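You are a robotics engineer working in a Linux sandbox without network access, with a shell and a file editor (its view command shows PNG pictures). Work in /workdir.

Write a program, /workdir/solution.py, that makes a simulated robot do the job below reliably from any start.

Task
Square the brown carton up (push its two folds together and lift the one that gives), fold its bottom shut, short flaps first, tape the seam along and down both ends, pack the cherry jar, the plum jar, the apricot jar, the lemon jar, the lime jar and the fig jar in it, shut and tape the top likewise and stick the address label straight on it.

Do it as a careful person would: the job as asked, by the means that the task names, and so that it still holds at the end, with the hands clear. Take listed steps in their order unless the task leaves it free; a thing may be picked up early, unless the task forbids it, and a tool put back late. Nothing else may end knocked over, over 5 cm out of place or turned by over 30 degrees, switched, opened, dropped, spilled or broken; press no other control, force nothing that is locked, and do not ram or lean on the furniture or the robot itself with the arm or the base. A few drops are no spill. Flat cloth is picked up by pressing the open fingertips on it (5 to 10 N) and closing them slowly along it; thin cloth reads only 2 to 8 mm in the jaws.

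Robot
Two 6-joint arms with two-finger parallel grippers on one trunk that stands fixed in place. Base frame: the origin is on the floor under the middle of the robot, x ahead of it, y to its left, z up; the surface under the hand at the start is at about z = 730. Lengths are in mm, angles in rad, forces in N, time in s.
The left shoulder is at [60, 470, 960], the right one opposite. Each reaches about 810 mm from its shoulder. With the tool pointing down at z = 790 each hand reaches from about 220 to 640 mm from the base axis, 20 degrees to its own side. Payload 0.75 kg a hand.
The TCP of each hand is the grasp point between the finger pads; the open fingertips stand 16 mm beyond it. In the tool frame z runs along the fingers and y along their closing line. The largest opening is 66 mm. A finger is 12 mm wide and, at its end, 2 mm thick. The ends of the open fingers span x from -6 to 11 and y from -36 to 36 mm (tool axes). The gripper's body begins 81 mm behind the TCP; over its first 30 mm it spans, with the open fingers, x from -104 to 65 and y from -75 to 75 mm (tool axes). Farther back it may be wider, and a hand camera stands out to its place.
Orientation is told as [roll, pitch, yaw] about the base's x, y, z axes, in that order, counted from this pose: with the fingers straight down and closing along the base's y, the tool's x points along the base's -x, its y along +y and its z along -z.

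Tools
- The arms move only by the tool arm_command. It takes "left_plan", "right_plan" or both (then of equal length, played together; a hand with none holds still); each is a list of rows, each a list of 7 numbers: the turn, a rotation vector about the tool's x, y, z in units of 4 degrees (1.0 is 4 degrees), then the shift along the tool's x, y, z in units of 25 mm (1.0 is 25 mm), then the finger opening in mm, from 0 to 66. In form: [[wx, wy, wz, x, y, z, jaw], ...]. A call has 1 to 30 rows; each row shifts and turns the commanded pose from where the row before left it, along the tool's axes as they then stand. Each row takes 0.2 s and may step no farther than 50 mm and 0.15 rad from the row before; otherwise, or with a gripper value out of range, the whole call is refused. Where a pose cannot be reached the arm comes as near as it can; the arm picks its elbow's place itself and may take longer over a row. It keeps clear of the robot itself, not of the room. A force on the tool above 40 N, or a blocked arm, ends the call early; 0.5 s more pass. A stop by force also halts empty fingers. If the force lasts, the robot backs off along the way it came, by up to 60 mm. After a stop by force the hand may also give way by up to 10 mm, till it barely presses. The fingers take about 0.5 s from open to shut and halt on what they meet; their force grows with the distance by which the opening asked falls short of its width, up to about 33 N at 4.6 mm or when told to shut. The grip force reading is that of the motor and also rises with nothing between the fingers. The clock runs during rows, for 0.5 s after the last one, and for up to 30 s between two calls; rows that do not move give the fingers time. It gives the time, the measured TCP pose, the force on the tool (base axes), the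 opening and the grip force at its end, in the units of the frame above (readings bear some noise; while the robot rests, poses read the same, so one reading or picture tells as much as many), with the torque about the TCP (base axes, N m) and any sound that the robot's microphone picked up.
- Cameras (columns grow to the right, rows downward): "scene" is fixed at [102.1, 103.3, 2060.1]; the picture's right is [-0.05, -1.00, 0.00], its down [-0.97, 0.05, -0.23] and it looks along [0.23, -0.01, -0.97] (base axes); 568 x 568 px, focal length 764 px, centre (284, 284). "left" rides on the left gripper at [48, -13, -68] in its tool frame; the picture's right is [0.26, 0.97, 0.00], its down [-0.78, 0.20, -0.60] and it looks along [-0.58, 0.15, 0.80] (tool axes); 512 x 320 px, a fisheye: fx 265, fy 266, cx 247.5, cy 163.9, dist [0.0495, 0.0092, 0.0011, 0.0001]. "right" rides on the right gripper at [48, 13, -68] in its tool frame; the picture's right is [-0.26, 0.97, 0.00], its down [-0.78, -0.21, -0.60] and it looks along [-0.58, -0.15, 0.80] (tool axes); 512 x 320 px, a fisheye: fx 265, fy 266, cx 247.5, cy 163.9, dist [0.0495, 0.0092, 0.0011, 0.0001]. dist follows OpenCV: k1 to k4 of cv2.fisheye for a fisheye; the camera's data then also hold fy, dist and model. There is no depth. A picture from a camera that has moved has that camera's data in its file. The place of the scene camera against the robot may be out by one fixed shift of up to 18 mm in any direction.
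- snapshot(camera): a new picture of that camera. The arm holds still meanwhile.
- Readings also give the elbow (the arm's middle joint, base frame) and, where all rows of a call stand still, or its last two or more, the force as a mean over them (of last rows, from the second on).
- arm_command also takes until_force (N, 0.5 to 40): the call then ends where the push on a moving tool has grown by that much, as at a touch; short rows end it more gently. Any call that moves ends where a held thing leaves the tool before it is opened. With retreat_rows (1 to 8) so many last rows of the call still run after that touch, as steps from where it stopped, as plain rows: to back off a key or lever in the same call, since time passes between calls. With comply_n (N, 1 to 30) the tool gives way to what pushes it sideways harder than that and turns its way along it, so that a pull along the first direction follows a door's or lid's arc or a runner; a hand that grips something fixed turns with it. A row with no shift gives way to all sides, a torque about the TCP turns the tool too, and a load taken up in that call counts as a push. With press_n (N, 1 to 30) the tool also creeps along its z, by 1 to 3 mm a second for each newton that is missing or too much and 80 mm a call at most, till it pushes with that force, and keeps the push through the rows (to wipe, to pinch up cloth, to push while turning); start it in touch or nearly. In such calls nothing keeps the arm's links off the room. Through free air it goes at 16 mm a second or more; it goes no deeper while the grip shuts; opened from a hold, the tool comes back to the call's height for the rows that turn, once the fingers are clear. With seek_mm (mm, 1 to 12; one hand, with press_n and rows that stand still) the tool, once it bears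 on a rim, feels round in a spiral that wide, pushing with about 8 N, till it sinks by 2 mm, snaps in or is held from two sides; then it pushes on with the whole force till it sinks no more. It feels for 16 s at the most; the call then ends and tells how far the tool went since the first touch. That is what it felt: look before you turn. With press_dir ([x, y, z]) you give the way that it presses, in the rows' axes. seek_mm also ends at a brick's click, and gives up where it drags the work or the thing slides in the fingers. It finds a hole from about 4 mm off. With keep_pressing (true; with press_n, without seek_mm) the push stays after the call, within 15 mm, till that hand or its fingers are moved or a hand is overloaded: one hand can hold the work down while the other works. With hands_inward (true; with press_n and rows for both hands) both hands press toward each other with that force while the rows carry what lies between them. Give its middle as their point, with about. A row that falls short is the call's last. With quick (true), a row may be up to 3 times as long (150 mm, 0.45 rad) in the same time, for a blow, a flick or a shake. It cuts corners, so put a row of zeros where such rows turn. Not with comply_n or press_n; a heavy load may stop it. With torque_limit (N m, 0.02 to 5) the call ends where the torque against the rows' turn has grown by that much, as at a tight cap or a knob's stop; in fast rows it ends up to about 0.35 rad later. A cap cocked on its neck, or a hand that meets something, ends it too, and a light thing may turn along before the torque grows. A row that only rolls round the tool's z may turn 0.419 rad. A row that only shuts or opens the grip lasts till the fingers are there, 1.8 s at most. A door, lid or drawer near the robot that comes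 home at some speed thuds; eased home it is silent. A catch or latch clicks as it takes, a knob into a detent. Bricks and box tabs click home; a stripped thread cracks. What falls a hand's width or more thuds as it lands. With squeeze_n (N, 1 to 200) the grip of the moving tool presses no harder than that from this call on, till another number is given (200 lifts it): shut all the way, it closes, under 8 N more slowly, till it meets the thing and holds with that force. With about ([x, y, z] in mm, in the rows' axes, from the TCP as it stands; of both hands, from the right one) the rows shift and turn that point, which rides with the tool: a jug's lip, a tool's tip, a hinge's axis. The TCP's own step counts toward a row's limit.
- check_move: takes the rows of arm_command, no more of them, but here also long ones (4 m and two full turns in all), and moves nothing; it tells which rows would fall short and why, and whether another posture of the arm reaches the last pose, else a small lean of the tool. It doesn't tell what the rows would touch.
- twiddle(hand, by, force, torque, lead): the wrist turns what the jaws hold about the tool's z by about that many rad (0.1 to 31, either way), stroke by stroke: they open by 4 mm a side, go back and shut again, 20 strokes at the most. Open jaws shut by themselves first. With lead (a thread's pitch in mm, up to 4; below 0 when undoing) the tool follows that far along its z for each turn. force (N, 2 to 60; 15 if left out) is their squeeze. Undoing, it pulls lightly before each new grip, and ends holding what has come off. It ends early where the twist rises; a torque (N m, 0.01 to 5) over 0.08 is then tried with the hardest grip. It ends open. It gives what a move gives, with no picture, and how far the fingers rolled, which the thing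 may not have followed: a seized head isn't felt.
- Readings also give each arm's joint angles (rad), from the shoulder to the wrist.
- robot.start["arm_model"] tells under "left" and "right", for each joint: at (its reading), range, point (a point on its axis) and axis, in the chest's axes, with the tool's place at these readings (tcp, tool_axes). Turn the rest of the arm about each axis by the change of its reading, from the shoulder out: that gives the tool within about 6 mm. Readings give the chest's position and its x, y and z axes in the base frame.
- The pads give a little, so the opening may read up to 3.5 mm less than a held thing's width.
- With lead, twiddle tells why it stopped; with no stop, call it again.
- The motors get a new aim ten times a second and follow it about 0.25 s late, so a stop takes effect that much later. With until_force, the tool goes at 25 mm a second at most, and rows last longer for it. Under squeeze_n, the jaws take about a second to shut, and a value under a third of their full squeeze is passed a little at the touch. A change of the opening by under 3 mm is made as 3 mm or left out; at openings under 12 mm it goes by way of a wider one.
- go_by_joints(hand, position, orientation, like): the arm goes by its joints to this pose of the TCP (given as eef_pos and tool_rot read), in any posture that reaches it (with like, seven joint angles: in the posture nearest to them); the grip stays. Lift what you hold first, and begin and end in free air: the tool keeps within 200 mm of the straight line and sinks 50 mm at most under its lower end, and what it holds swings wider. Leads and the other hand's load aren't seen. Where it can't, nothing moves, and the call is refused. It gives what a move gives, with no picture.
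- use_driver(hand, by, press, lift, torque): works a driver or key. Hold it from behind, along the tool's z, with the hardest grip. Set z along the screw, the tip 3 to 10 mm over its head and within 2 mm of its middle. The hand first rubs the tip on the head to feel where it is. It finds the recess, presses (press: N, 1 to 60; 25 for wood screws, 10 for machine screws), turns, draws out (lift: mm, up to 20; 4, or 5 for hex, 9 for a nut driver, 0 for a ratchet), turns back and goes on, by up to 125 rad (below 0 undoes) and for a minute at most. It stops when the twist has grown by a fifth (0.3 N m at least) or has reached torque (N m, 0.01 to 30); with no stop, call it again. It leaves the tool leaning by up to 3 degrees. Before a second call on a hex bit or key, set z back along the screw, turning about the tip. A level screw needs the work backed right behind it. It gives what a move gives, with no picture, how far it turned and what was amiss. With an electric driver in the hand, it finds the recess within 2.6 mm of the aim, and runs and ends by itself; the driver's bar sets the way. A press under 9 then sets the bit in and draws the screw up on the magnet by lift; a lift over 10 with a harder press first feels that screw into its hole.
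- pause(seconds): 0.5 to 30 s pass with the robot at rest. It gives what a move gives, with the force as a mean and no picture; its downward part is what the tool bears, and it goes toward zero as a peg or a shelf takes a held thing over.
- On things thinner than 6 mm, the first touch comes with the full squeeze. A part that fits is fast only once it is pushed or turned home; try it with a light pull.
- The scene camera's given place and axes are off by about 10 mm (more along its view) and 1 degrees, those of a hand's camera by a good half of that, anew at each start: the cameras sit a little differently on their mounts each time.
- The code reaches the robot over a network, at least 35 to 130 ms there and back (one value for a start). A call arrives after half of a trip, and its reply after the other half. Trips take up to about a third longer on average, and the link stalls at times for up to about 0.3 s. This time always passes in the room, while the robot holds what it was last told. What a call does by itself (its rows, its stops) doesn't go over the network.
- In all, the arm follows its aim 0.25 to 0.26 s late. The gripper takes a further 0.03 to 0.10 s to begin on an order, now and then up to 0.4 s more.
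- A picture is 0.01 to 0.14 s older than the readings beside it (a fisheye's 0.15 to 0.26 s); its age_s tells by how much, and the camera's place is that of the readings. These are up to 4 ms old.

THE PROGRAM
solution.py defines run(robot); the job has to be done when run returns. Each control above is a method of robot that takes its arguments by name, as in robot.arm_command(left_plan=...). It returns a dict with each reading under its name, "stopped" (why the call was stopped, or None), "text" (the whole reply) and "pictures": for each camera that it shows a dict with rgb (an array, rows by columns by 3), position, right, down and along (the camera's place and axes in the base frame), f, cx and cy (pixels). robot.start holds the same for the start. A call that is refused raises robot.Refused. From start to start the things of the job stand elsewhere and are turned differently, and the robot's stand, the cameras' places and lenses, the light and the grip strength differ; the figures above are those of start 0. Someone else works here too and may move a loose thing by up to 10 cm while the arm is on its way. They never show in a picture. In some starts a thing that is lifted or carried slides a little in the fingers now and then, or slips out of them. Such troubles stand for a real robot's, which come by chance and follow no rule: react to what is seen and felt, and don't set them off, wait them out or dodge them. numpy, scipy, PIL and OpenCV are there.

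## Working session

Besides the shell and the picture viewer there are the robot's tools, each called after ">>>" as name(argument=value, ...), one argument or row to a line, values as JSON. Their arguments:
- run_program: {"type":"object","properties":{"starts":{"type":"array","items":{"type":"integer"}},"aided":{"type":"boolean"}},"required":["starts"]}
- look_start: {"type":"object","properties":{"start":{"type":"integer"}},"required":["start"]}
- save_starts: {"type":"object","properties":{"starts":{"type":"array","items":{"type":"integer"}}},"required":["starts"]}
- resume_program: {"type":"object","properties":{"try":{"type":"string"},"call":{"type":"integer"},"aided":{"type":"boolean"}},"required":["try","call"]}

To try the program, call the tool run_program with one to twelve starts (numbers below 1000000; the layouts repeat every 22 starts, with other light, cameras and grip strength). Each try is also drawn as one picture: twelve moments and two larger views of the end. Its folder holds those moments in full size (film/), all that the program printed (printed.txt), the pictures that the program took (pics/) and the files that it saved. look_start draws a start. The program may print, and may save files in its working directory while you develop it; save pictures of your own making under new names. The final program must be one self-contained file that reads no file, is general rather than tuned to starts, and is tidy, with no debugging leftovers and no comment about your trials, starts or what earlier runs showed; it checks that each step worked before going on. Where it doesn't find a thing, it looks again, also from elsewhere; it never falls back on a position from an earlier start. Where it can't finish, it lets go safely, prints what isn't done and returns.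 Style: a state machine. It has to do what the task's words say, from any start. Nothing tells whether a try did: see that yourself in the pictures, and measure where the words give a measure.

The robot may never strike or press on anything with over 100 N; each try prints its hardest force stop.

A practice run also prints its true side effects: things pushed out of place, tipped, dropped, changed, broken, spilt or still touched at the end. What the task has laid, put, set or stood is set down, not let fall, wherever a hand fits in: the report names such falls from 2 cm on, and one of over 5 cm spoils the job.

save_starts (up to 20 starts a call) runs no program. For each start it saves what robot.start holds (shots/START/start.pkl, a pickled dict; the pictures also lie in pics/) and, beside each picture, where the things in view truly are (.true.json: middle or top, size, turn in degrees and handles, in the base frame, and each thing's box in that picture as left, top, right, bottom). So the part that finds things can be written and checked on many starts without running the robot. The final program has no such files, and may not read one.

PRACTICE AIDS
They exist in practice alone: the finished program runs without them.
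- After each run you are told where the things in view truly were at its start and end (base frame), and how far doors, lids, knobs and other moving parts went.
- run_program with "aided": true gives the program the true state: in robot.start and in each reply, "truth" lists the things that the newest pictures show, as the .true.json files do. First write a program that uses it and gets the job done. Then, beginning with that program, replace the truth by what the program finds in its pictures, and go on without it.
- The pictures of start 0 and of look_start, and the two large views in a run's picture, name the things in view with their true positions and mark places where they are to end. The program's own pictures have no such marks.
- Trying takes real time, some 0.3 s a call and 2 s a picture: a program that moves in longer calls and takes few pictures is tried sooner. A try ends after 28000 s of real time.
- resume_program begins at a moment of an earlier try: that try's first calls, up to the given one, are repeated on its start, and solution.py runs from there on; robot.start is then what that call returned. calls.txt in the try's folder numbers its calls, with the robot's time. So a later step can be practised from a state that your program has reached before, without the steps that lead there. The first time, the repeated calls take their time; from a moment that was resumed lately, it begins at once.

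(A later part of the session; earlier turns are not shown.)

>>> run_program(
  starts=[0,1,3,7,9,12,14,17],
  aided=true,
)

```text
start 0: the program ran to its end; ended at 1145 s after 752 calls; force stops 0; side effects: none; picture: runs/096_start0/film.png
truly, at the start (base frame, mm): cherry jar middle [352.0, -91.0, 753.0], turned 42.0 degrees; brown carton inside top [357.0, 255.0, 808.0], turned -90.0 degrees; plum jar middle [296.0, -181.0, 753.0], turned 144.0 degrees; apricot jar middle [512.0, -121.0, 753.0], turned -179.0 degrees; lemon jar middle [577.0, 97.0, 753.0], turned -28.0 degrees; lime jar middle [504.0, -38.0, 753.0], turned -81.0 degrees; fig jar middle [438.0, -191.0, 753.0], turned 176.0 degrees; address label middle [624.0, -114.0, 805.0], turned -76.0 degrees; brown carton back wall middle [406.0, 105.0, 741.0], turned to 178.0 degrees (shut 90.0, open 0.0); brown carton back bottom flap middle [312.0, 105.0, 741.0], turned to 0.0 degrees (shut 90.0, open 0.0); brown carton right wall middle [406.0, 75.0, 734.0], turned to 2.0 degrees (shut 90.0, open 0.0); brown carton right bottom flap middle [316.0, 75.0, 734.0], turned to -0.0 degrees (shut 90.0, open 0.0); brown carton back top flap middle [500.0, 105.0, 741.0], turned to 0.0 degrees (shut 90.0, open 0.0); brown carton left wall middle [407.0, 285.0, 738.0], turned to 2.0 degrees (shut 90.0, open 0.0); brown carton front bottom flap middle [313.0, 255.0, 732.0], turned to 0.0 degrees (shut 90.0, open 0.0); brown carton left bottom flap middle [317.0, 285.0, 738.0], turned to 0.0 degrees (shut 90.0, open 0.0)
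truly, at the end (base frame, mm): brown carton middle [286.0, 48.0, 787.0], turned 38.0 degrees; cherry jar middle [315.0, 13.0, 756.0], turned -99.0 degrees; brown carton inside top [333.0, -12.0, 738.0], turned 38.0 degrees; plum jar middle [344.0, -35.0, 756.0], turned -112.0 degrees; apricot jar middle [363.0, 51.0, 760.0], turned -175.0 degrees; lemon jar middle [398.0, 3.0, 760.0], turned -19.0 degrees; lime jar middle [275.0, -22.0, 760.0], turned -40.0 degrees; fig jar middle [304.0, -78.0, 760.0], turned -132.0 degrees; address label middle [624.0, -114.0, 805.0], turned -76.0 degrees; growing cup middle [295.0, -335.0, 752.0], turned -90.0 degrees; brown carton left top flap middle [228.0, -94.0, 867.0], turned to -44.0 degrees (shut 90.0, open 0.0); chives name plate middle [280.0, -435.0, 754.0], turned -90.0 degrees; brown carton front top flap middle [271.0, 68.0, 872.0], turned to -41.0 degrees (shut 90.0, open 0.0); growing cup middle [385.0, -335.0, 752.0], turned -90.0 degrees; brown carton back top flap middle [396.0, -91.0, 873.0], turned to -39.0 degrees (shut 90.0, open 0.0); thyme name plate middle [280.0, -510.0, 754.0], turned -90.0 degrees
truly, parts that move: brown carton back wall turns from 90 (shut) to 0 (open) degrees: 178 at the start, 45 to 178 on the way, 90.4 at the end; brown carton back bottom flap turns from 90 (shut) to 0 (open) degrees: 0 at the start, -9.5 to 90.4 on the way, 90 at the end; brown carton right wall turns from 90 (shut) to 0 (open) degrees: 2 at the start, 2 to 92.1 on the way, 89.6 at the end; brown carton right bottom flap turns from 90 (shut) to 0 (open) degrees: -0 at the start, -0.7 to 135.2 on the way, 89.7 at the end; brown carton back top flap turns from 90 (shut) to 0 (open) degrees: 0 at the start, -80.4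 to 1.4 on the way, -39 at the end; brown carton left wall turns from 90 (shut) to 0 (open) degrees: 2 at the start, 2 to 135 on the way, 89.6 at the end; brown carton front bottom flap turns from 90 (shut) to 0 (open) degrees: 0 at the start, -9.4 to 90.4 on the way, 90 at the end; brown carton left bottom flap turns from 90 (shut) to 0 (open) degrees: 0 at the start, 0 to 136.5 on the way, 89.7 at the end
make_room: a move was cut short: stopped in row 1 (right hand): the held thing left the tool; the commanded pose is now the measured one
square: the carton does not give
fetch_gun: a move was cut short: stopped in row 16 (left hand): the held thing left the tool; the commanded pose is now the measured one
fold_short: the left hand has no way to work at [488. 109. 946.]
stopped fold_short

start 1: the program ran to its end; ended at 1354 s after 839 calls; force stops 0; side effects: pc carton is still touched; pc carton right top is still touched; pc carton front top is still touched; pc carton left top is still touched; picture: runs/096_start1/film.png
truly, at the start (base frame, mm): cherry jar middle [369.0, -183.0, 753.0], turned -166.0 degrees; brown carton inside top [354.0, 252.0, 808.0], turned -98.0 degrees; plum jar middle [276.0, -180.0, 753.0], turned -146.0 degrees; apricot jar middle [588.0, -264.0, 753.0], turned -96.0 degrees; lemon jar middle [346.0, -39.0, 753.0], turned 119.0 degrees; lime jar middle [628.0, 62.0, 753.0], turned -9.0 degrees; fig jar middle [490.0, -48.0, 753.0], turned -12.0 degrees; address label middle [583.0, -122.0, 805.0], turned -90.0 degrees; brown carton back bottom flap middle [290.0, 109.0, 741.0], turned to 0.0 degrees (shut 90.0, open 0.0); brown carton back wall middle [383.0, 97.0, 741.0], turned to 178.0 degrees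 (shut 90.0, open 0.0); brown carton right bottom flap middle [290.0, 79.0, 734.0], turned to -0.0 degrees (shut 90.0, open 0.0); brown carton front bottom flap middle [310.0, 258.0, 732.0], turned to 0.0 degrees (shut 90.0, open 0.0); brown carton left bottom flap middle [318.0, 287.0, 738.0], turned to 0.0 degrees (shut 90.0, open 0.0); brown carton right wall middle [379.0, 67.0, 734.0], turned to 2.0 degrees (shut 90.0, open 0.0); brown carton left wall middle [407.0, 275.0, 738.0], turned to 2.0 degrees (shut 90.0, open 0.0); growing cup middle [295.0, -335.0, 752.0], turned -90.0 degrees
truly, at the end (base frame, mm): brown carton middle [260.0, -2.0, 787.0], turned 94.0 degrees; cherry jar middle [305.0, 4.0, 756.0], turned 39.0 degrees; plum jar middle [361.0, 3.0, 756.0], turned 41.0 degrees; apricot jar middle [306.0, 58.0, 760.0], turned -19.0 degrees; lemon jar middle [364.0, 70.0, 760.0], turned -73.0 degrees; lime jar middle [307.0, -56.0, 760.0], turned -67.0 degrees; fig jar middle [365.0, -58.0, 760.0], turned -177.0 degrees; address label middle [583.0, -122.0, 805.0], turned -90.0 degrees; brown carton right top flap middle [332.0, 73.0, 831.0], turned to 102.0 degrees (shut 90.0, open 0.0); brown carton front top flap middle [278.0, -1.0, 877.0], turned to 28.2 degrees (shut 90.0, open 0.0); brown carton left top flap middle [341.0, -65.0, 835.0], turned to 95.6 degrees (shut 90.0, open 0.0); brown carton right wall middle [330.0, 110.0, 787.0], turned to 89.7 degrees (shut 90.0, open 0.0); brown carton back wall middle [413.0, 9.0, 787.0], turned to 90.3 degrees (shut 90.0, open 0.0); brown carton back top flap middle [437.0, 11.0, 873.0], turned to -38.1 degrees (shut 90.0, open 0.0); brown carton left wall middle [344.0, -103.0, 787.0], turned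 to 89.7 degrees (shut 90.0, open 0.0); brown carton right bottom flap middle [332.0, 72.0, 735.0], turned to 89.7 degrees (shut 90.0, open 0.0)
truly, parts that move: brown carton back bottom flap turns from 90 (shut) to 0 (open) degrees: 0 at the start, -10.2 to 90.6 on the way, 90 at the end; brown carton back wall turns from 90 (shut) to 0 (open) degrees: 178 at the start, 45 to 178 on the way, 90.3 at the end; brown carton right bottom flap turns from 90 (shut) to 0 (open) degrees: -0 at the start, -0 to 136.9 on the way, 89.7 at the end; brown carton front bottom flap turns from 90 (shut) to 0 (open) degrees: 0 at the start, -2.6 to 90.6 on the way, 90 at the end; brown carton left bottom flap turns from 90 (shut) to 0 (open) degrees: 0 at the start, 0 to 137.4 on the way, 89.7 at the end; brown carton right wall turns from 90 (shut) to 0 (open) degrees: 2 at the start, 2 to 135 on the way, 89.7 at the end; brown carton left wall turns from 90 (shut) to 0 (open) degrees: 2 at the start, 2 to 135 on the way, 89.7 at the end; brown carton left top flap turns from 90 (shut) to 0 (open) degrees: 0 at the start, -90.2 to 136.4 on the way, 95.6 at the end
The tape has not taken all along the seam.
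fold_over: a move was cut short: stopped in row 6 (right hand): the held thing left the tool; the commanded pose is now the measured one
fold_over: a move was cut short: stopped in row 5 (right hand): the held thing left the tool; the commanded pose is now the measured one
fold_over: a move was cut short: stopped in row 6 (right hand): the held thing left the tool; the commanded pose is now the measured one
fold_over: a move was cut short: stopped in row 5 (right hand): the held thing left the tool; the commanded pose is now the measured one
stopped fold_over

start 3: the program ran to its end; ended at 77 s after 62 calls; force stops 0; side effects: none; picture: runs/096_start3/film.png
truly, at the start (base frame, mm): cherry jar middle [279.0, 0.0, 753.0], turned -156.0 degrees; brown carton inside top [398.0, 341.0, 808.0], turned -103.0 degrees; plum jar middle [320.0, -181.0, 753.0], turned 152.0 degrees; apricot jar middle [592.0, 182.0, 753.0], turned 25.0 degrees; lemon jar middle [371.0, -8.0, 753.0], turned 23.0 degrees; lime jar middle [478.0, 18.0, 753.0], turned -12.0 degrees; fig jar middle [509.0, -189.0, 753.0], turned 67.0 degrees; address label middle [626.0, -113.0, 805.0], turned -71.0 degrees; brown carton back bottom flap middle [322.0, 205.0, 741.0], turned to 0.0 degrees (shut 90.0, open 0.0); brown carton left bottom flap middle [365.0, 379.0, 738.0], turned to 0.0 degrees (shut 90.0, open 0.0); brown carton front bottom flap middle [355.0, 351.0, 732.0], turned to 0.0 degrees (shut 90.0, open 0.0); brown carton back wall middle [413.0, 184.0, 741.0], turned to 178.0 degrees (shut 90.0, open 0.0); brown carton left wall middle [453.0, 359.0, 738.0], turned to 2.0 degrees (shut 90.0, open 0.0); brown carton right bottom flap middle [319.0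, 174.0, 734.0], turned to -0.0 degrees (shut 90.0, open 0.0); brown carton right wall middle [406.0, 154.0, 734.0], turned to 2.0 degrees (shut 90.0, open 0.0); brown carton left top flap middle [541.0, 339.0, 738.0], turned to 0.0 degrees (shut 90.0, open 0.0)
truly, at the end (base frame, mm): cherry jar middle [279.0, 0.0, 753.0], turned -156.0 degrees; brown carton inside top [398.0, 341.0, 808.0], turned -103.0 degrees; plum jar middle [320.0, -181.0, 753.0], turned 152.0 degrees; apricot jar middle [592.0, 182.0, 753.0], turned 25.0 degrees; lemon jar middle [371.0, -8.0, 753.0], turned 23.0 degrees; lime jar middle [478.0, 18.0, 753.0], turned -12.0 degrees; fig jar middle [509.0, -189.0, 753.0], turned 67.0 degrees; address label middle [626.0, -113.0, 805.0], turned -71.0 degrees; chives name plate middle [280.0, -385.0, 754.0], turned -90.0 degrees; growing cup middle [295.0, -285.0, 752.0], turned -90.0 degrees; growing cup middle [385.0, -285.0, 752.0], turned -90.0 degrees; thyme name plate middle [280.0, -460.0, 754.0], turned -90.0 degrees; brown carton left bottom flap middle [365.0, 379.0, 738.0], turned to 0.0 degrees (shut 90.0, open 0.0); brown carton front bottom flap middle [355.0, 351.0, 732.0], turned to 0.0 degrees (shut 90.0, open 0.0); label rack middle [280.0, -460.0, 738.0], turned -90.0 degrees; brown carton back bottom flap middle [322.0, 205.0, 741.0], turned to 0.0 degrees (shut 90.0, open 0.0)
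truly, parts that move: brown carton back bottom flap turns from 90 (shut) to 0 (open) degrees: 0 at the start, 0 to 0 on the way, 0 at the end; brown carton left bottom flap turns from 90 (shut) to 0 (open) degrees: 0 at the start, 0 to 0 on the way, 0 at the end; brown carton front bottom flap turns from 90 (shut) to 0 (open) degrees: 0 at the start, 0 to 0 on the way, 0 at the end; brown carton back wall turns from 90 (shut) to 0 (open) degrees: 178 at the start, 178 to 178 on the way, 178 at the end; brown carton left wall turns from 90 (shut) to 0 (open) degrees: 2 at the start, 2 to 2 on the way, 2 at the end; brown carton right bottom flap turns from 90 (shut) to 0 (open) degrees: -0 at the start, -0 to -0 on the way, -0 at the end; brown carton right wall turns from 90 (shut) to 0 (open) degrees: 2 at the start, 2 to 2 on the way, 2 at the end; brown carton left top flap turns from 90 (shut) to 0 (open) degrees: 0 at the start, 0 to 0 on the way, 0 at the end
stand: the left hand has no way to work at [509. 329. 908.]
stand: the left hand has no way to work at [509. 329. 908.]
stand: the left hand has no way to work at [509. 329. 908.]
stand: the left hand has no way to work at [509. 329. 908.]
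stopped stand

start 7: the program ran to its end; ended at 780 s after 496 calls; force stops 1, the hardest at 40 N; side effects: none; picture: runs/096_start7/film.png
truly, at the start (base frame, mm): cherry jar middle [342.0, -253.0, 753.0], turned 133.0 degrees; brown carton inside top [338.0, 264.0, 808.0], turned -115.0 degrees; plum jar middle [524.0, -87.0, 753.0], turned -131.0 degrees; apricot jar middle [569.0, 183.0, 753.0], turned 28.0 degrees; lemon jar middle [442.0, -199.0, 753.0], turned -32.0 degrees; lime jar middle [577.0, -4.0, 753.0], turned 88.0 degrees; fig jar middle [388.0, -88.0, 753.0], turned 173.0 degrees; address label middle [629.0, -173.0, 805.0], turned -81.0 degrees; brown carton back wall middle [320.0, 107.0, 741.0], turned to 178.0 degrees (shut 90.0, open 0.0); brown carton back top flap middle [405.0, 67.0, 741.0], turned to 0.0 degrees (shut 90.0, open 0.0); brown carton left wall middle [396.0, 270.0, 738.0], turned to 2.0 degrees (shut 90.0, open 0.0); brown carton front top flap middle [468.0, 203.0, 732.0], turned to 0.0 degrees (shut 90.0, open 0.0); brown carton left top flap middle [477.0, 232.0, 738.0], turned to 0.0 degrees (shut 90.0, open 0.0); brown carton right wall middle [307.0, 80.0, 734.0], turned to 2.0 degrees (shut 90.0, open 0.0); brown carton right top flap middle [389.0, 42.0, 734.0], turned to -0.0 degrees (shut 90.0, open 0.0); brown carton back bottom flap middle [235.0, 147.0, 741.0], turned to 0.0 degrees (shut 90.0, open 0.0)
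truly, at the end (base frame, mm): brown carton middle [280.0, 104.0, 861.0], turned -144.0 degrees; cherry jar middle [342.0, -253.0, 753.0], turned 133.0 degrees; brown carton inside top [325.0, 42.0, 911.0], turned -144.0 degrees; plum jar middle [524.0, -87.0, 753.0], turned -131.0 degrees; apricot jar middle [569.0, 183.0, 753.0], turned 28.0 degrees; lemon jar middle [442.0, -199.0, 753.0], turned -32.0 degrees; lime jar middle [548.0, 106.0, 753.0], turned 118.0 degrees; fig jar middle [465.0, -118.0, 753.0], turned 172.0 degrees; address label middle [629.0, -173.0, 805.0], turned -81.0 degrees; growing cup middle [295.0, -335.0, 752.0], turned -90.0 degrees; brown carton front bottom flap middle [302.0, 73.0, 917.0], turned to 90.2 degrees (shut 90.0, open 0.0); brown carton left bottom flap middle [380.0, 83.0, 913.0], turned to 90.0 degrees (shut 90.0, open 0.0); chives name plate middle [280.0, -435.0, 754.0], turned -90.0 degrees; growing cup middle [385.0, -335.0, 752.0], turned -90.0 degrees; brown carton left wall middle [411.0, 105.0, 861.0], turned to 89.8 degrees (shut 90.0, open 0.0); thyme name plate middle [280.0, -510.0, 754.0], turned -90.0 degrees
truly, parts that move: brown carton back wall turns from 90 (shut) to 0 (open) degrees: 178 at the start, 45 to 178 on the way, 90.2 at the end; brown carton back top flap turns from 90 (shut) to 0 (open) degrees: 0 at the start, 0 to 0 on the way, 0 at the end; brown carton left wall turns from 90 (shut) to 0 (open) degrees: 2 at the start, 2 to 135 on the way, 89.8 at the end; brown carton front top flap turns from 90 (shut) to 0 (open) degrees: 0 at the start, 0 to 1.4 on the way, 1.1 at the end; brown carton left top flap turns from 90 (shut) to 0 (open) degrees: 0 at the start, 0 to 0 on the way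, -0 at the end; brown carton right wall turns from 90 (shut) to 0 (open) degrees: 2 at the start, 2 to 135 on the way, 89.8 at the end; brown carton right top flap turns from 90 (shut) to 0 (open) degrees: -0 at the start, -0 to -0 on the way, 0 at the end; brown carton back bottom flap turns from 90 (shut) to 0 (open) degrees: 0 at the start, -6 to 90.3 on the way, 90.3 at the end
The tape has not taken all along the seam.
The tape has not taken all along the seam.
fetch_gun: a move was cut short: stopped in row 17 (left hand): the force on the tool passed its limit at 40 N (the readings are from after the stop); the commanded pose is now the measured one
The tape has not taken all along the seam.
Stopped at 'fetch_gun'. Not done: tape the bottom, pack the cherry jar, pack the plum jar, pack the apricot jar, pack the lemon jar, pack the lime jar, pack the fig jar, tape the top, stick the label on

start 9: the program ran to its end; ended at 777 s after 491 calls; force stops 0; side effects: none; picture: runs/096_start9/film.png
truly, at the start (base frame, mm): cherry jar middle [307.0, -33.0, 753.0], turned -11.0 degrees; brown carton inside top [269.0, 248.0, 808.0], turned -92.0 degrees; plum jar middle [582.0, 7.0, 753.0], turned 52.0 degrees; apricot jar middle [467.0, -52.0, 753.0], turned -68.0 degrees; lemon jar middle [431.0, -196.0, 753.0], turned 116.0 degrees; lime jar middle [571.0, 174.0, 753.0], turned -161.0 degrees; fig jar middle [326.0, -169.0, 753.0], turned -70.0 degrees; address label middle [549.0, -195.0, 805.0], turned -78.0 degrees; growing cup middle [295.0, -335.0, 752.0], turned -90.0 degrees; brown carton back wall middle [313.0, 96.0, 741.0], turned to 178.0 degrees (shut 90.0, open 0.0); growing cup middle [385.0, -335.0, 752.0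], turned -90.0 degrees; brown carton left wall middle [319.0, 276.0, 738.0], turned to 2.0 degrees (shut 90.0, open 0.0); brown carton back bottom flap middle [220.0, 99.0, 741.0], turned to 0.0 degrees (shut 90.0, open 0.0); brown carton right wall middle [312.0, 66.0, 734.0], turned to 2.0 degrees (shut 90.0, open 0.0); brown carton back top flap middle [407.0, 93.0, 741.0], turned to 0.0 degrees (shut 90.0, open 0.0); brown carton front bottom flap middle [224.0, 249.0, 732.0], turned to 0.0 degrees (shut 90.0, open 0.0)
truly, at the end (base frame, mm): brown carton middle [282.0, 109.0, 861.0], turned -145.0 degrees; cherry jar middle [338.0, -186.0, 753.0], turned -26.0 degrees; brown carton inside top [326.0, 46.0, 911.0], turned -145.0 degrees; plum jar middle [551.0, 100.0, 753.0], turned 82.0 degrees; apricot jar middle [477.0, -125.0, 753.0], turned -12.0 degrees; lemon jar middle [431.0, -196.0, 753.0], turned 116.0 degrees; lime jar middle [571.0, 174.0, 753.0], turned -161.0 degrees; fig jar middle [265.0, -200.0, 753.0], turned 6.0 degrees; address label middle [549.0, -195.0, 805.0], turned -78.0 degrees; brown carton front bottom flap middle [304.0, 78.0, 917.0], turned to 90.2 degrees (shut 90.0, open 0.0); brown carton left bottom flap middle [382.0, 85.0, 913.0], turned to 90.0 degrees (shut 90.0, open 0.0); growing cup middle [295.0, -335.0, 752.0], turned -90.0 degrees; chives name plate middle [280.0, -435.0, 754.0], turned -90.0 degrees; growing cup middle [385.0, -335.0, 752.0], turned -90.0 degrees; thyme name plate middle [280.0, -510.0, 754.0], turned -90.0 degrees; brown carton back bottom flap middle [347.0, 14.0, 917.0], turned to 90.3 degrees (shut 90.0, open 0.0)
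truly, parts that move: brown carton back wall turns from 90 (shut) to 0 (open) degrees: 178 at the start, 45 to 178 on the way, 90.2 at the end; brown carton left wall turns from 90 (shut) to 0 (open) degrees: 2 at the start, 2 to 135 on the way, 89.8 at the end; brown carton back bottom flap turns from 90 (shut) to 0 (open) degrees: 0 at the start, -9.5 to 90.4 on the way, 90.3 at the end; brown carton right wall turns from 90 (shut) to 0 (open) degrees: 2 at the start, 2 to 135 on the way, 89.8 at the end; brown carton back top flap turns from 90 (shut) to 0 (open) degrees: 0 at the start, 0 to 0.1 on the way, 0.1 at the end; brown carton front bottom flap turns from 90 (shut) to 0 (open) degrees: 0 at the start, -1.5 to 90.5 on the way, 90.2 at the end; brown carton left bottom flap turns from 90 (shut) to 0 (open) degrees: 0 at the start, 0 to 136.4 on the way, 90 at the end; brown carton left top flap turns from 90 (shut) to 0 (open) degrees: 0 at the start, 0 to 0 on the way, 0 at the end
fetch_gun: the tape gun does not show in the hand
The tape has not taken all along the seam.
The tape has not taken all along the seam.
fetch_gun: a move was cut short: stopped in row 5 (left hand): the held thing left the tool; the commanded pose is now the measured one
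The tape has not taken all along the seam.
Stopped at 'fetch_gun'. Not done: tape the bottom, pack the cherry jar, pack the plum jar, pack the apricot jar, pack the lemon jar, pack the lime jar, pack the fig jar, tape the top, stick the label on

start 12: the program ran to its end; ended at 1128 s after 717 calls; force stops 0; side effects: pc carton front top is still touched; picture: runs/096_start12/film.png
truly, at the start (base frame, mm): cherry jar middle [289.0, -95.0, 753.0], turned -71.0 degrees; brown carton inside top [330.0, 270.0, 808.0], turned -90.0 degrees; plum jar middle [324.0, -228.0, 753.0], turned -83.0 degrees; apricot jar middle [552.0, 14.0, 753.0], turned 120.0 degrees; lemon jar middle [362.0, -156.0, 753.0], turned 167.0 degrees; lime jar middle [571.0, 153.0, 753.0], turned -119.0 degrees; fig jar middle [569.0, -225.0, 753.0], turned -146.0 degrees; address label middle [610.0, -110.0, 805.0], turned -90.0 degrees; brown carton left wall middle [380.0, 300.0, 738.0], turned to 2.0 degrees (shut 90.0, open 0.0); brown carton left top flap middle [470.0, 300.0, 738.0], turned to 0.0 degrees (shut 90.0, open 0.0); brown carton front top flap middle [474.0, 270.0, 732.0], turned to 0.0 degrees (shut 90.0, open 0.0); brown carton back wall middle [380.0, 120.0, 741.0], turned to 178.0 degrees (shut 90.0, open 0.0); brown carton back top flap middle [474.0, 120.0, 741.0], turned to 0.0 degrees (shut 90.0, open 0.0); brown carton right wall middle [380.0, 90.0, 734.0], turned to 2.0 degrees (shut 90.0, open 0.0); brown carton left bottom flap middle [290.0, 300.0, 738.0], turned to 0.0 degrees (shut 90.0, open 0.0); brown carton front bottom flap middle [286.0, 270.0, 732.0], turned to 0.0 degrees (shut 90.0, open 0.0)
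truly, at the end (base frame, mm): brown carton middle [256.0, 14.0, 787.0], turned 80.0 degrees; plum jar middle [355.0, -7.0, 756.0], turned 18.0 degrees; address label middle [610.0, -110.0, 805.0], turned -90.0 degrees; brown carton front top flap middle [294.0, 7.0, 843.0], turned to 90.3 degrees (shut 90.0, open 0.0); brown carton right top flap middle [344.0, 68.0, 839.0], turned to 90.0 degrees (shut 90.0, open 0.0); brown carton left top flap middle [319.0, -67.0, 839.0], turned to 90.0 degrees (shut 90.0, open 0.0); brown carton left wall middle [313.0, -105.0, 787.0], turned to 89.9 degrees (shut 90.0, open 0.0); brown carton right wall middle [351.0, 105.0, 787.0], turned to 89.9 degrees (shut 90.0, open 0.0); brown carton back wall middle [407.0, -14.0, 787.0], turned to 90.1 degrees (shut 90.0, open 0.0); brown carton back top flap middle [432.0, -18.0, 872.0], turned to -41.2 degrees (shut 90.0, open 0.0); brown carton back bottom flap middle [370.0, -7.0, 732.0], turned to 90.0 degrees (shut 90.0, open 0.0); brown carton left bottom flap middle [320.0, -68.0, 735.0], turned to 89.7 degrees (shut 90.0, open 0.0); growing cup middle [295.0, -335.0, 752.0], turned -90.0 degrees; growing cup middle [385.0, -335.0, 752.0], turned -90.0 degrees; growing cup middle [475.0, -335.0, 752.0], turned -90.0 degrees; chives name plate middle [280.0, -435.0, 754.0], turned -90.0 degrees
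truly, parts that move: brown carton left wall turns from 90 (shut) to 0 (open) degrees: 2 at the start, 2 to 135 on the way, 89.9 at the end; brown carton left top flap turns from 90 (shut) to 0 (open) degrees: 0 at the start, -88.3 to 136.4 on the way, 90 at the end; brown carton front top flap turns from 90 (shut) to 0 (open) degrees: 0 at the start, -83.5 to 90.3 on the way, 90.3 at the end; brown carton back wall turns from 90 (shut) to 0 (open) degrees: 178 at the start, 45 to 178 on the way, 90.1 at the end; brown carton back top flap turns from 90 (shut) to 0 (open) degrees: 0 at the start, -84.4 to 2.3 on the way, -41.2 at the end; brown carton right wall turns from 90 (shut) to 0 (open) degrees: 2 at the start, 2 to 135 on the way, 89.9 at the end; brown carton left bottom flap turns from 90 (shut) to 0 (open) degrees: 0 at the start, 0 to 136.5 on the way, 89.7 at the end; brown carton front bottom flap turns from 90 (shut) to 0 (open) degrees: 0 at the start, -2.3 to 90.4 on the way, 90 at the end
fold_over: a move was cut short: stopped in row 1 (right hand): the held thing left the tool; the commanded pose is now the measured one
fold_over: a move was cut short: stopped in row 6 (right hand): the held thing left the tool; the commanded pose is now the measured one
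fold_over: the right hand has no way to work at [474. -35. 946.]
fold_over: the right hand has no way to work at [479. -27. 946.]
stopped fold_over

start 14: the program ran to its end; ended at 251 s after 188 calls; force stops 0; side effects: none; picture: runs/096_start14/film.png
truly, at the start (base frame, mm): cherry jar middle [359.0, -1.0, 753.0], turned 149.0 degrees; brown carton inside top [431.0, 351.0, 808.0], turned -128.0 degrees; plum jar middle [496.0, -199.0, 753.0], turned 54.0 degrees; apricot jar middle [432.0, -75.0, 753.0], turned -180.0 degrees; lemon jar middle [354.0, -158.0, 753.0], turned -41.0 degrees; lime jar middle [453.0, 20.0, 753.0], turned -69.0 degrees; fig jar middle [531.0, -53.0, 753.0], turned -21.0 degrees; address label middle [640.0, -84.0, 805.0], turned -81.0 degrees; dipstick middle [280.0, -625.0, 770.0], turned -90.0 degrees; chives seedling middle [495.0, -690.0, 772.0], turned -90.0 degrees; dipstick block middle [280.0, -625.0, 744.0], turned -90.0 degrees; brown carton back wall middle [379.0, 202.0, 741.0], turned to 178.0 degrees (shut 90.0, open 0.0); basil name plate middle [280.0, -535.0, 754.0], turned -90.0 degrees; brown carton back bottom flap middle [304.0, 260.0, 741.0], turned to 0.0 degrees (shut 90.0, open 0.0); brown carton back top flap middle [453.0, 145.0, 741.0], turned to 0.0 degrees (shut 90.0, open 0.0); planter trough middle [396.0, -490.0, 761.0], turned -90.0 degrees
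truly, at the end (base frame, mm): cherry jar middle [359.0, -1.0, 753.0], turned 149.0 degrees; brown carton inside top [431.0, 351.0, 808.0], turned -128.0 degrees; plum jar middle [496.0, -199.0, 753.0], turned 54.0 degrees; apricot jar middle [439.0, -143.0, 753.0], turned 179.0 degrees; lemon jar middle [578.0, -208.0, 753.0], turned -56.0 degrees; lime jar middle [453.0, 20.0, 753.0], turned -69.0 degrees; fig jar middle [531.0, -53.0, 753.0], turned -21.0 degrees; address label middle [640.0, -84.0, 805.0], turned -81.0 degrees; brown carton right top flap middle [431.0, 123.0, 734.0], turned to -0.0 degrees (shut 90.0, open 0.0); growing cup middle [295.0, -285.0, 752.0], turned -90.0 degrees; growing cup middle [385.0, -285.0, 752.0], turned -90.0 degrees; brown carton back top flap middle [453.0, 145.0, 741.0], turned to 0.0 degrees (shut 90.0, open 0.0); brown carton right wall middle [360.0, 178.0, 734.0], turned to 2.0 degrees (shut 90.0, open 0.0); growing cup middle [475.0, -285.0, 752.0], turned -90.0 degrees; brown carton back wall middle [379.0, 202.0, 741.0], turned to 178.0 degrees (shut 90.0, open 0.0); brown carton right bottom flap middle [289.0, 234.0, 734.0], turned to -0.0 degrees (shut 90.0, open 0.0)
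truly, parts that move: brown carton back wall turns from 90 (shut) to 0 (open) degrees: 178 at the start, 178 to 178 on the way, 178 at the end; brown carton back bottom flap turns from 90 (shut) to 0 (open) degrees: 0 at the start, 0 to 0 on the way, 0 at the end; brown carton back top flap turns from 90 (shut) to 0 (open) degrees: 0 at the start, 0 to 0 on the way, 0 at the end; brown carton front bottom flap turns from 90 (shut) to 0 (open) degrees: 0 at the start, 0 to 0 on the way, 0 at the end; brown carton left bottom flap turns from 90 (shut) to 0 (open) degrees: 0 at the start, 0 to 0 on the way, 0 at the end; brown carton left top flap turns from 90 (shut) to 0 (open) degrees: 0 at the start, 0 to 0 on the way, 0 at the end; brown carton left wall turns from 90 (shut) to 0 (open) degrees: 2 at the start, 2 to 2 on the way, 2 at the end; brown carton front top flap turns from 90 (shut) to 0 (open) degrees: 0 at the start, 0 to 0 on the way, 0 at the end
stand: the left hand has no way to work at [532. 303. 908.]
stand: the left fingers have shut on nothing
make_room: the cherry jar is not in the hand
make_room: the cherry jar is not in the hand
stopped make_room

start 17: the program ran to its end; ended at 1234 s after 788 calls; force stops 0; side effects: none; picture: runs/096_start17/film.png
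truly, at the start (base frame, mm): cherry jar middle [418.0, -88.0, 753.0], turned 130.0 degrees; brown carton inside top [340.0, 272.0, 808.0], turned -110.0 degrees; plum jar middle [543.0, -253.0, 753.0], turned 118.0 degrees; apricot jar middle [280.0, -159.0, 753.0], turned -110.0 degrees; lemon jar middle [325.0, -53.0, 753.0], turned 105.0 degrees; lime jar middle [574.0, 104.0, 753.0], turned 24.0 degrees; fig jar middle [414.0, -245.0, 753.0], turned -93.0 degrees; address label middle [571.0, -32.0, 805.0], turned -90.0 degrees; brown carton back wall middle [335.0, 114.0, 741.0], turned to 178.0 degrees (shut 90.0, open 0.0); brown carton back top flap middle [424.0, 82.0, 741.0], turned to 0.0 degrees (shut 90.0, open 0.0); brown carton right wall middle [325.0, 85.0, 734.0], turned to 2.0 degrees (shut 90.0, open 0.0); brown carton right top flap middle [410.0, 55.0, 734.0], turned to -0.0 degrees (shut 90.0, open 0.0); brown carton front top flap middle [475.0, 223.0, 732.0], turned to 0.0 degrees (shut 90.0, open 0.0); brown carton left wall middle [397.0, 283.0, 738.0], turned to 2.0 degrees (shut 90.0, open 0.0); brown carton back bottom flap middle [247.0, 146.0, 741.0], turned to 0.0 degrees (shut 90.0, open 0.0); brown carton left top flap middle [481.0, 252.0, 738.0], turned to 0.0 degrees (shut 90.0, open 0.0)
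truly, at the end (base frame, mm): brown carton middle [317.0, 92.0, 787.0], turned 39.0 degrees; address label middle [390.0, 7.0, 845.0], turned -51.0 degrees; brown carton back top flap middle [390.0, 2.0, 843.0], turned to 90.1 degrees (shut 90.0, open 0.0); brown carton right top flap middle [419.0, 75.0, 839.0], turned to 89.8 degrees (shut 90.0, open 0.0); brown carton front top flap middle [341.0, 62.0, 843.0], turned to 90.2 degrees (shut 90.0, open 0.0); brown carton left top flap middle [312.0, -11.0, 839.0], turned to 89.8 degrees (shut 90.0, open 0.0); brown carton back wall middle [414.0, -27.0, 787.0], turned to 90.2 degrees (shut 90.0, open 0.0); brown carton right wall middle [449.0, 99.0, 787.0], turned to 89.8 degrees (shut 90.0, open 0.0); brown carton left wall middle [283.0, -35.0, 787.0], turned to 89.8 degrees (shut 90.0, open 0.0); label feeder middle [597.0, -32.0, 767.0], turned -90.0 degrees; growing cup middle [385.0, -335.0, 752.0], turned -90.0 degrees; growing cup middle [475.0, -335.0, 752.0], turned -90.0 degrees; growing cup middle [295.0, -335.0, 752.0], turned -90.0 degrees; carton leaflet middle [779.0, 209.0, 863.0], turned -90.0 degrees
truly, parts that move: brown carton back wall turns from 90 (shut) to 0 (open) degrees: 178 at the start, 45 to 178 on the way, 90.2 at the end; brown carton back top flap turns from 90 (shut) to 0 (open) degrees: 0 at the start, -84.9 to 90.3 on the way, 90.1 at the end; brown carton right wall turns from 90 (shut) to 0 (open) degrees: 2 at the start, 2 to 135 on the way, 89.8 at the end; brown carton right top flap turns from 90 (shut) to 0 (open) degrees: -0 at the start, -87.6 to 131.1 on the way, 89.8 at the end; brown carton front top flap turns from 90 (shut) to 0 (open) degrees: 0 at the start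, -80.5 to 90.3 on the way, 90.2 at the end; brown carton left wall turns from 90 (shut) to 0 (open) degrees: 2 at the start, 2 to 135 on the way, 89.8 at the end; brown carton back bottom flap turns from 90 (shut) to 0 (open) degrees: 0 at the start, -9.2 to 90.4 on the way, 90 at the end; brown carton left top flap turns from 90 (shut) to 0 (open) degrees: 0 at the start, -90 to 136.4 on the way, 89.8 at the end
lay_label: arm_command was refused: the controller broke the call off; the robot may have moved
recover: the left hand cannot reach [406.  14. 957.]
recover: the left hand cannot reach [406.  15. 948.]
recover: the left hand cannot reach [406.  13. 939.]
stopped recover
```

```bash
cd /workdir; cat > dev/lg.sh <<'EOF'
# lg.sh run start from-pattern nlines  (no per-call lines unless 5th arg)
f=$(ls -d /workdir/runs/$1*_start$2)/log.txt
if [ -n "$5" ]; then grep -A $4 -m1 -- "$3" $f; else grep -v '^     #' $f | grep -A $4 -m1 -- "$3"; fi | cut -c1-${W:-200}
EOF
grep -v '^     #' runs/096_start17/log.txt | grep 'look\|^[a-zT]\|gun \|grip\|heard \|label\|note' | cut -c1-190 | awk '{printf "%s%s", ($0 ~ /^[a-zT]/ ? "\n" : ""), $0}' | cut -c1-420
```

```text
survey @0  [42] look 24-30 [0.98] L[389,255,-20,2] err[2.8,4.5,-0.3,0.0]
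make_room @31
make_room @53
make_room @69
slide @69  [109] look 77-83 [0.98] L[408,210,-13,2] err[2.7,1.7,-0.5,0.0]
make_room @83
square @83  [155] look 108-114 [0.96] L[387,186,-12,86] err[0.9,1.0,-0.5,0.2]
stand @114  [181] look 124-130 [0.93] S[352,117,48,-14,0,0,0,0] err[-3.6,-4.8,0.8,-6.1,0.0,-0.3,-0.1,0.6]
crease @130  [201] look 139-145 [0.95] S[351,112,50,-8,18,-1,-2,0] err[1.3,1.4,1.1,-0.5,-0.6,0.9,-2.6,0.6]
crease @145  [219] look 151-157 [0.95] S[342,117,51,-9,18,-1,20,-1] err[-1.6,-0.9,1.1,-2.9,-0.6,0.8,2.0,0.9]
fold_short @157  [247] look 166-172 [0.95] S[344,115,50,-3,77,-1,91,-1] err[1.9,1.2,-0.0,-0.3,-2.2,0.2,0.8,0.3]
fold_long @172  [298] look 189-196 [0.94] S[330,41,34,0,83,-1,85,30] err[0.4,1.2,-0.5,-0.2,-1.9,0.2,0.0,-1.6]
fold_last @196  [326] look 204-210 [0.94] S[330,39,34,0,81,30,85,29] err[0.6,0.0,-0.5,0.3,-4.8,-1.1,0.0,-1.2]
press_long @210  [349] look 218-224 [0.96] S[336,39,35,0,81,50,85,47] err[0.5,0.8,-0.4,-0.2,-6.4,-0.6,0.0,-3.8]
fetch_gun @224  [362] gun [624,420,757] -3 err[4.7,2.1,-2.3][-0.0,0.1,-0.2]  [373] grip [149,33,101] droop 36 err[7.1,4.2,-4.1][0.0,0.8,0.2]
aim_gun @237  [386] grip [138,34,116] droop 43 err[-0.4,-1.7,-1.2][0.0,0.9,0.2]
hold_shut @244
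tape @249  [400] grip [137,35,118] droop 44 err[1.5,-1.2,-3.4][0.0,1.4,0.3]  note: ['heard: rip']  note: ['heard: rip']  note: ['heard: rip']  [414] grip [134,34,123] droop 45 err[0.8,-1.8,-5.1][-0.0,1.8,0.3]  note: ['heard: rip']  note: ['heard: rip']  note: ['heard: rip, rip']  note: ['heard: rip, rip']  [440] grip [142,35,114] droop 41 err[-1.7,-0.4,-5.5][0.0,1.3,-0.1]  note: ['heard: rip']  note: ['heard: rip']  
return_gun @293  [490] look 301-308 [0.94] S[340,45,35,-1,81,90,85,90] err[2.3,1.2,0.1,-1.1,-9.4,-0.2,-5.0,0.0]
flip @308  [553] look 335-344 [0.94] S[387,90,13,0,0,0,0,0] err[1.3,0.3,0.4,-0.1,-0.9,-0.1,0.0,0.0]
draw_near @344  [572] look 353-359 [0.97] S[345,0,44,0,2,1,0,3] err[1.7,1.0,0.3,-0.1,1.6,1.2,0.0,1.8]
spread @359  [600] look 369-375 [0.97] S[347,0,44,0,2,-39,-1,-44] err[2.3,1.5,0.0,-0.1,1.6,1.2,-1.2,-1.1]
spread @375  [624] look 382-388 [0.98] S[346,0,44,0,-44,-38,-44,-44] err[1.2,1.2,0.1,-0.1,-0.3,1.7,1.5,-1.2]
pack @388  [659] look 405-411 [0.98] S[340,3,43,0,-44,-38,-44,-44] err[0.4,1.4,0.2,-0.1,-0.4,1.5,1.4,-3.4]
pack @411  [694] look 428-434 [0.97] S[345,1,43,0,-44,-38,-44,-44] err[1.4,1.7,-0.2,-0.1,-0.5,1.4,1.3,-3.4]
pack @434  [723] look 449-455 [0.98] S[344,1,43,0,-44,-38,-44,-44] err[0.8,1.7,-0.2,-0.1,-0.5,1.4,1.3,-3.4]
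pack @455  [756] look 471-477 [0.97] S[345,10,45,0,-44,-38,-44,-44] err[1.2,2.0,-0.4,-0.1,-0.7,1.2,1.0,-3.5]
pack @477  [795] look 498-504 [0.97] S[350,10,45,0,-44,-38,-44,-44] err[0.3,1.0,0.2,-0.1,-0.7,1.1,0.9,-3.5]
pack @504  [826] look 521-527 [0.97] S[350,10,45,0,-44,-38,-44,-44] err[0.3,1.0,0.2,-0.6,-0.7,1.1,0.9,-3.5]
pack @527  [864] look 545-551 [0.97] S[345,10,43,0,-44,-38,-44,-44] err[0.9,0.9,0.0,-0.3,-0.8,1.1,0.9,-3.5]
pack @551  [894] look 568-574 [0.97] S[344,2,45,0,-44,-38,-44,-44] err[0.9,0.9,-0.4,0.2,-0.9,1.0,0.8,-3.5]
fold_short @574  [921] look 583-589 [0.95] S[355,14,45,0,74,-37,78,-43] err[0.7,1.4,-0.1,-0.2,-0.9,2.2,0.0,-2.2]
raise_long @589  [944] look 597-603 [0.95] S[363,31,36,0,74,-5,80,-41] err[0.7,1.0,0.1,-0.7,-0.8,-0.0,0.3,-0.4]
fold_over @603  [1015] look 637-643 [0.95] S[367,29,39,0,87,51,87,50] err[1.8,0.7,0.2,0.3,-0.1,-1.8,-0.2,-1.5]
fetch_gun @643  [1027] gun [617,383,756] -13 err[5.0,3.0,-2.8][-0.1,0.1,-0.3]  [1040] grip [148,33,98] droop 35 err[5.4,2.5,-3.8][0.0,0.5,-0.2]
aim_gun @658  [1053] grip [147,33,99] droop 36 err[-0.7,0.3,-2.4][-0.0,0.9,0.6]
hold_shut @665
tape @672  [1069] grip [147,34,99] droop 36 err[0.5,-0.6,-1.9][0.0,0.7,0.4]  note: ['heard: rip, snap, rip']  note: ['heard: snap, rip']  note: ['heard: rip']  [1081] grip [141,34,109] droop 40 err[-0.0,-2.7,-5.0][-0.0,1.5,-0.2]  note: ['heard: rip']  note: ['heard: rip, rip']  note: ['heard: rip, rip']  note: ['heard: rip, rip']  [1109] grip [142,35,108] droop 40 err[-0.3,0.4,-3.6][0.0,0.5,0.2]  note: ['heard: rip']
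return_gun @717  [1158] look 723-730 [0.93] S[367,29,39,0,87,90,87,90] err[1.5,1.0,-0.2,0.3,-3.0,-0.2,-3.0,-0.3]
fetch_label @730  [1162] label 2 err[1.5,0.1,0.0][0.0,0.0,-0.5]
lay_label @750
TROUBLE lay_label arm_command was refused: the controller broke the call off; the robot may have moved [2114, 875, 2292, 863, 851, 404, 2148, 339]
recover @776
TROUBLE recover the left hand cannot reach [406.  14. 957.] [1386, 894, 378]
recover @780
TROUBLE recover the left hand cannot reach [406.  15. 948.] [1386, 894, 378]
recover @784
TROUBLE recover the left hand cannot reach [406.  13. 939.] [1386, 894, 378]
```

```bash
cd /workdir; for s in 0 1 3 7 9 12 14 17; do d=runs/096_start$s; echo $s $(ls $d/pics | wc -l) $(ls $d/p_* | wc -l) $(stat -c %y $d/ck_* | sort | sed -n '1p;$p' | cut -c12-19) $(stat -c %y $d/film.png | cut -c12-19); done; ls -l --time-style=full-iso runs/096_start17/ck_* | awk '{print substr($7,1,8), $9}' | sed 's/runs.*ck_//' | tr '\n' ' '; head -5 runs/096_start17/calls.txt; nproc; du -sh runs; df -h . | tail -1
```

```text
0 290 142 17:39:31 18:01:40 00:00:00
1 280 137 17:39:29 18:05:33 00:00:00
3 62 28 17:39:08 17:39:48 00:00:00
7 170 82 17:39:05 17:56:36 00:00:00
9 180 87 17:39:29 17:55:16 00:00:00
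12 254 124 17:39:26 18:01:18 00:00:00
14 96 45 17:39:08 17:42:31 00:00:00
17 260 127 17:39:10 18:38:21 00:00:00
17:39:10 031_make_room.pkl 17:39:40 053_make_room.pkl 17:40:03 069_make_room.pkl 17:40:03 069_slide.pkl 17:40:26 083_make_room.pkl 17:40:26 083_square.pkl 17:41:24 114_stand.pkl 17:41:54 130_crease.pkl 17:42:20 145_crease.pkl 17:42:47 157_fold_short.pkl 17:43:27 172_fold_long.pkl 17:44:42 196_fold_last.pkl 17:45:23 210_press_long.pkl 17:45:58 224_fetch_gun.pkl 17:46:31 237_aim_gun.pkl 17:46:51 244_hold_shut.pkl 17:47:08 249_tape.pkl 17:49:12 293_return_gun.pkl 17:49:55 308_flip.pkl 17:51:23 344_draw_near.pkl 17:51:50 359_spread.pkl 17:52:23 375_spread.pkl 17:52:53 388_pack.pkl 17:53:37 411_pack.pkl 17:54:25 434_pack.pkl 17:55:00 455_pack.pkl 17:55:42 477_pack.pkl 17:56:27 504_pack.pkl 17:57:01 527_pack.pkl 17:57:45 551_pack.pkl 17:58:19 574_fold_short.pkl 17:58:49 589_raise_long.pkl 17:59:17 603_fold_over.pkl 18:00:41 643_fetch_gun.pkl 18:01:03 658_aim_gun.pkl 18:01:19 665_hold_shut.pkl 18:01:32 672_tape.pkl 18:03:11 717_return_gun.pkl 18:03:37 730_fetch_label.pkl 18:03:58 750_lay_label.pkl 18:19:40 776_recover.pkl 18:28:40 780_recover.pkl 18:38:21 784_recover.pkl 1 1.5 s go_by_joints
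2 3.0 s go_by_joints
3 3.0 s snapshot
4 7.7 s arm_command
5 8.8 s pause
2
1.7G	runs
/dev/vda        252G  3.2G   78G   4% /
```

```bash
cd /workdir; for s in 0 1 7 9 12 17; do echo == $s; grep -v '^     #' runs/096_start$s/log.txt | grep 'gun \[\|gun none\|\] grip\|\] heard \|TROUBLE\|SUBST' | cut -c1-230 | sed "s/'to [a-z ]*': ([0-9,]*),//g; s/ err\[/ e[/" | awk '/grip/{printf "%s/%s ", $3, $5; next} {print}'; done; for s in 3 14; do grep 'look\|fix' runs/096_start$s/log.txt | head -4; done
```

```text
== 0
TROUBLE make_room a move was cut short: stopped in row 1 (right hand): the held thing left the tool; the commanded pose is now the measured one [1596, 1589, 1576, 868, 2292, 863, 851, 408]
TROUBLE square the carton does not give [1636, 1670]
  [535] gun [560,457,756] 3 e[-3.4,-0.3,-2.7][-0.1,0.1,-0.3]
TROUBLE fetch_gun a move was cut short: stopped in row 16 (left hand): the held thing left the tool; the commanded pose is now the measured one [1867, 384, 408]
  [598] gun [575,466,756] 24 e[-2.1,1.2,-2.8][-0.0,0.1,-0.2]
[152,34,100]/36 [151,35,101]/36 [151,37,100]/37 [149,34,107]/39 [149,35,107]/39   [701] heard {'near end': (2,0),'first half': (3,0),'second half': (2,0),'far end': (3,0),'cut': (0,1),'away': (0,0)} L e[0,-1,-4] 1d F[-5,2,-7] g22 S[335,40,38,0,90,90,85,
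TROUBLE fold_short the left hand has no way to work at [488. 109. 946.] [1753, 1744, 867, 808]
== 1
  [393] gun [550,466,757] 7 e[-1.0,4.2,-2.3][-0.0,0.1,0.4]
[144,33,109]/38 [95,32,153]/58 [99,33,150]/57 [131,32,127]/45 [132,33,124]/45   [498] heard {'near end': (0,0),'first half': (3,0),'second half': (2,0),'far end': (3,0),'cut': (0,1),'away': (0,0)} L e[-1,2,11] 1d F[-8,2,-7] g22 S[326,39,32,0,91,51,85,
  [538] gun [549,452,757] 6 e[-0.9,2.0,-1.9][-0.0,0.1,-0.1]
[143,33,108]/39 [147,30,101]/35 [141,30,113]/40 [137,30,119]/43 [138,33,116]/43   [644] heard {'near end': (2,0),'first half': (3,0),'second half': (2,0),'far end': (3,0),'cut': (0,1),'away': (0,0)} L e[0,2,5] 1d F[-6,2,-7] g22 S[326,39,32,0,90,85,85,90
TROUBLE fold_over a move was cut short: stopped in row 6 (right hand): the held thing left the tool; the commanded pose is now the measured one [1777, 384, 408]
TROUBLE fold_over a move was cut short: stopped in row 5 (right hand): the held thing left the tool; the commanded pose is now the measured one [1777, 384, 408]
TROUBLE fold_over a move was cut short: stopped in row 6 (right hand): the held thing left the tool; the commanded pose is now the measured one [1777, 384, 408]
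TROUBLE fold_over a move was cut short: stopped in row 5 (right hand): the held thing left the tool; the commanded pose is now the measured one [1777, 384, 408]
== 7
  [359] gun [608,431,758] -0 e[7.0,1.2,-1.1][-0.0,0.0,-0.7]
[114,34,139]/53 [118,34,133]/51 [115,35,136]/52 [120,31,134]/51 [117,35,137]/52   [458] heard {'near end': (1,0),'first half': (2,1),'second half': (2,0),'far end': (1,0),'cut': (0,0),'away': (0,1)} L e[0,2,-1] 1d F[-8,2,-8] g23 S[327,37,37,0,90,49,88,9
  [492] gun [616,441,758] 6 e[7.0,-1.7,-1.4][-0.0,0.0,-1.1]
[118,34,137]/52 [119,34,135]/51 [118,34,136]/52 [118,33,139]/52 [117,36,139]/53   [591] heard {'near end': (1,0),'first half': (3,1),'second half': (2,0),'far end': (2,0),'cut': (0,1),'away': (0,0)} L e[0,4,8] 1d F[-8,2,-8] g23 S[326,37,36,0,90,87,88,90
  [628] gun [625,425,757] 3 e[6.4,0.9,-1.7][-0.0,0.1,-0.5]
TROUBLE fetch_gun a move was cut short: stopped in row 17 (left hand): the force on the tool passed its limit at 40 N (the readings are from after the stop); the comman [1863, 384, 408]
  [660] gun [652,425,757] 3 e[6.2,-1.3,-2.0][-0.0,0.1,-0.8]
[117,34,137]/52 [117,33,137]/53 [117,35,136]/52 [119,33,137]/52 [117,35,138]/52   [756] heard {'near end': (0,0),'first half': (3,0),'second half': (2,0),'far end': (2,0),'cut': (0,0),'away': (0,1)} L e[1,2,-1] 1d F[-8,2,-7] g23 S[326,37,36,0,90,87,88,9
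== 9
  [415] gun [623,448,757] 2 e[1.8,-1.3,-2.2][-0.0,0.1,-0.3]
/ TROUBLE fetch_gun the tape gun does not show in the hand [1868, 1877]
  [467] gun [631,458,757] 8 e[1.3,-1.5,-2.1][-0.0,0.1,-0.4]
[111,34,142]/53 [112,36,139]/53 [112,37,139]/53 [112,34,141]/53 [112,36,142]/53   [568] heard {'near end': (1,0),'first half': (2,1),'second half': (2,0),'far end': (0,0),'cut': (0,1),'away': (0,0)} L e[-1,2,6] 1d F[-7,2,-9] g23 S[328,44,35,0,90,50,85,9
  [611] gun [638,438,757] 5 e[2.2,-2.0,-2.3][-0.0,0.1,-0.3]
TROUBLE fetch_gun a move was cut short: stopped in row 5 (left hand): the held thing left the tool; the commanded pose is now the measured one [1867, 384, 408]
  [652] gun [637,430,757] 6 e[1.8,-1.9,-1.9][-0.0,0.1,-0.4]
[111,34,142]/53 [106,35,150]/56 [106,35,150]/55 [107,34,152]/55 [106,36,152]/56   [752] heard {'near end': (2,0),'first half': (3,0),'second half': (2,0),'far end': (0,0),'cut': (0,0),'away': (0,1)} L e[-1,0,-1] 0d F[-2,1,-4] g23 S[328,44,35,0,90,89,85,
== 12
  [407] gun [562,471,759] 8 e[-3.1,1.9,-0.2][-0.0,0.0,0.5]
[120,34,136]/50 [115,33,141]/53 [117,33,140]/52 [117,30,142]/52 [114,34,142]/53   [513] heard {'near end': (3,0),'first half': (3,0),'second half': (2,0),'far end': (2,0),'cut': (0,0),'away': (0,1)} L e[-2,2,7] 1d F[-9,3,-7] g22 S[336,41,34,0,90,49,83,9
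TROUBLE fold_over a move was cut short: stopped in row 1 (right hand): the held thing left the tool; the commanded pose is now the measured one [1779, 384, 408]
TROUBLE fold_over a move was cut short: stopped in row 6 (right hand): the held thing left the tool; the commanded pose is now the measured one [1777, 384, 408]
TROUBLE fold_over the right hand has no way to work at [474. -35. 946.] [1789, 867, 808]
TROUBLE fold_over the right hand has no way to work at [479. -27. 946.] [1789, 867, 808]
== 17
  [362] gun [624,420,757] -3 e[4.7,2.1,-2.3][-0.0,0.1,-0.2]
[149,33,101]/36 [138,34,116]/43 [137,35,118]/44 [134,34,123]/45 [142,35,114]/41   [460] heard {'near end': (2,0),'first half': (2,0),'second half': (2,0),'far end': (3,0),'cut': (0,1),'away': (0,0)} L e[-1,2,8] 1d F[-6,2,-6] g23 S[339,43,35,0,90,90,85,9
  [1027] gun [617,383,756] -13 e[5.0,3.0,-2.8][-0.1,0.1,-0.3]
[148,33,98]/35 [147,33,99]/36 [147,34,99]/36 [141,34,109]/40 [142,35,108]/40   [1129] heard {'near end': (3,2),'first half': (2,0),'second half': (2,0),'far end': (3,1),'cut': (0,1),'away': (0,0)} L e[1,1,-5] 1d F[2,0,-7] g23 S[366,29,39,0,90,90,87,9
TROUBLE lay_label arm_command was refused: the controller broke the call off; the robot may have moved [2114, 875, 2292, 863, 851, 404, 2148, 339]
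TROUBLE recover the left hand cannot reach [406.  14. 957.] [1386, 894, 378]
TROUBLE recover the left hand cannot reach [406.  15. 948.] [1386, 894, 378]
TROUBLE recover the left hand cannot reach [406.  13. 939.] [1386, 894, 378]
  fix [ 2.66 -4.18] spread [0.61 0.95]
  [43] look 24-30 [0.97] L[452,327,-13,2] err[90.8,-49.9,-177.5,-88.0] SUBST
  [54] look 35-41 [0.98] L[419,180,167,-2] err[58.0,-197.6,3.0,-92.1] SUBST
  [65] look 45-51 [0.98] L[418,181,167,-3] err[57.0,-196.1,2.2,-92.9] SUBST
  fix [4.87 5.07] spread [0.85 0.74]
  [44] look 24-29 [-0.08,-0.08,-0.08] L[500,571,21,2] err[81.3,162.4,-118.3,-88.0] SUBST
  [57] look 34-40 [0.82] L[385,204,144,-2] err[-89.1,-113.8,181.4,-91.7] SUBST
  [89] look 51-60 [0.81] L[472,325,-36,2] err[-3.7,-0.6,2.0,-0.2]
```

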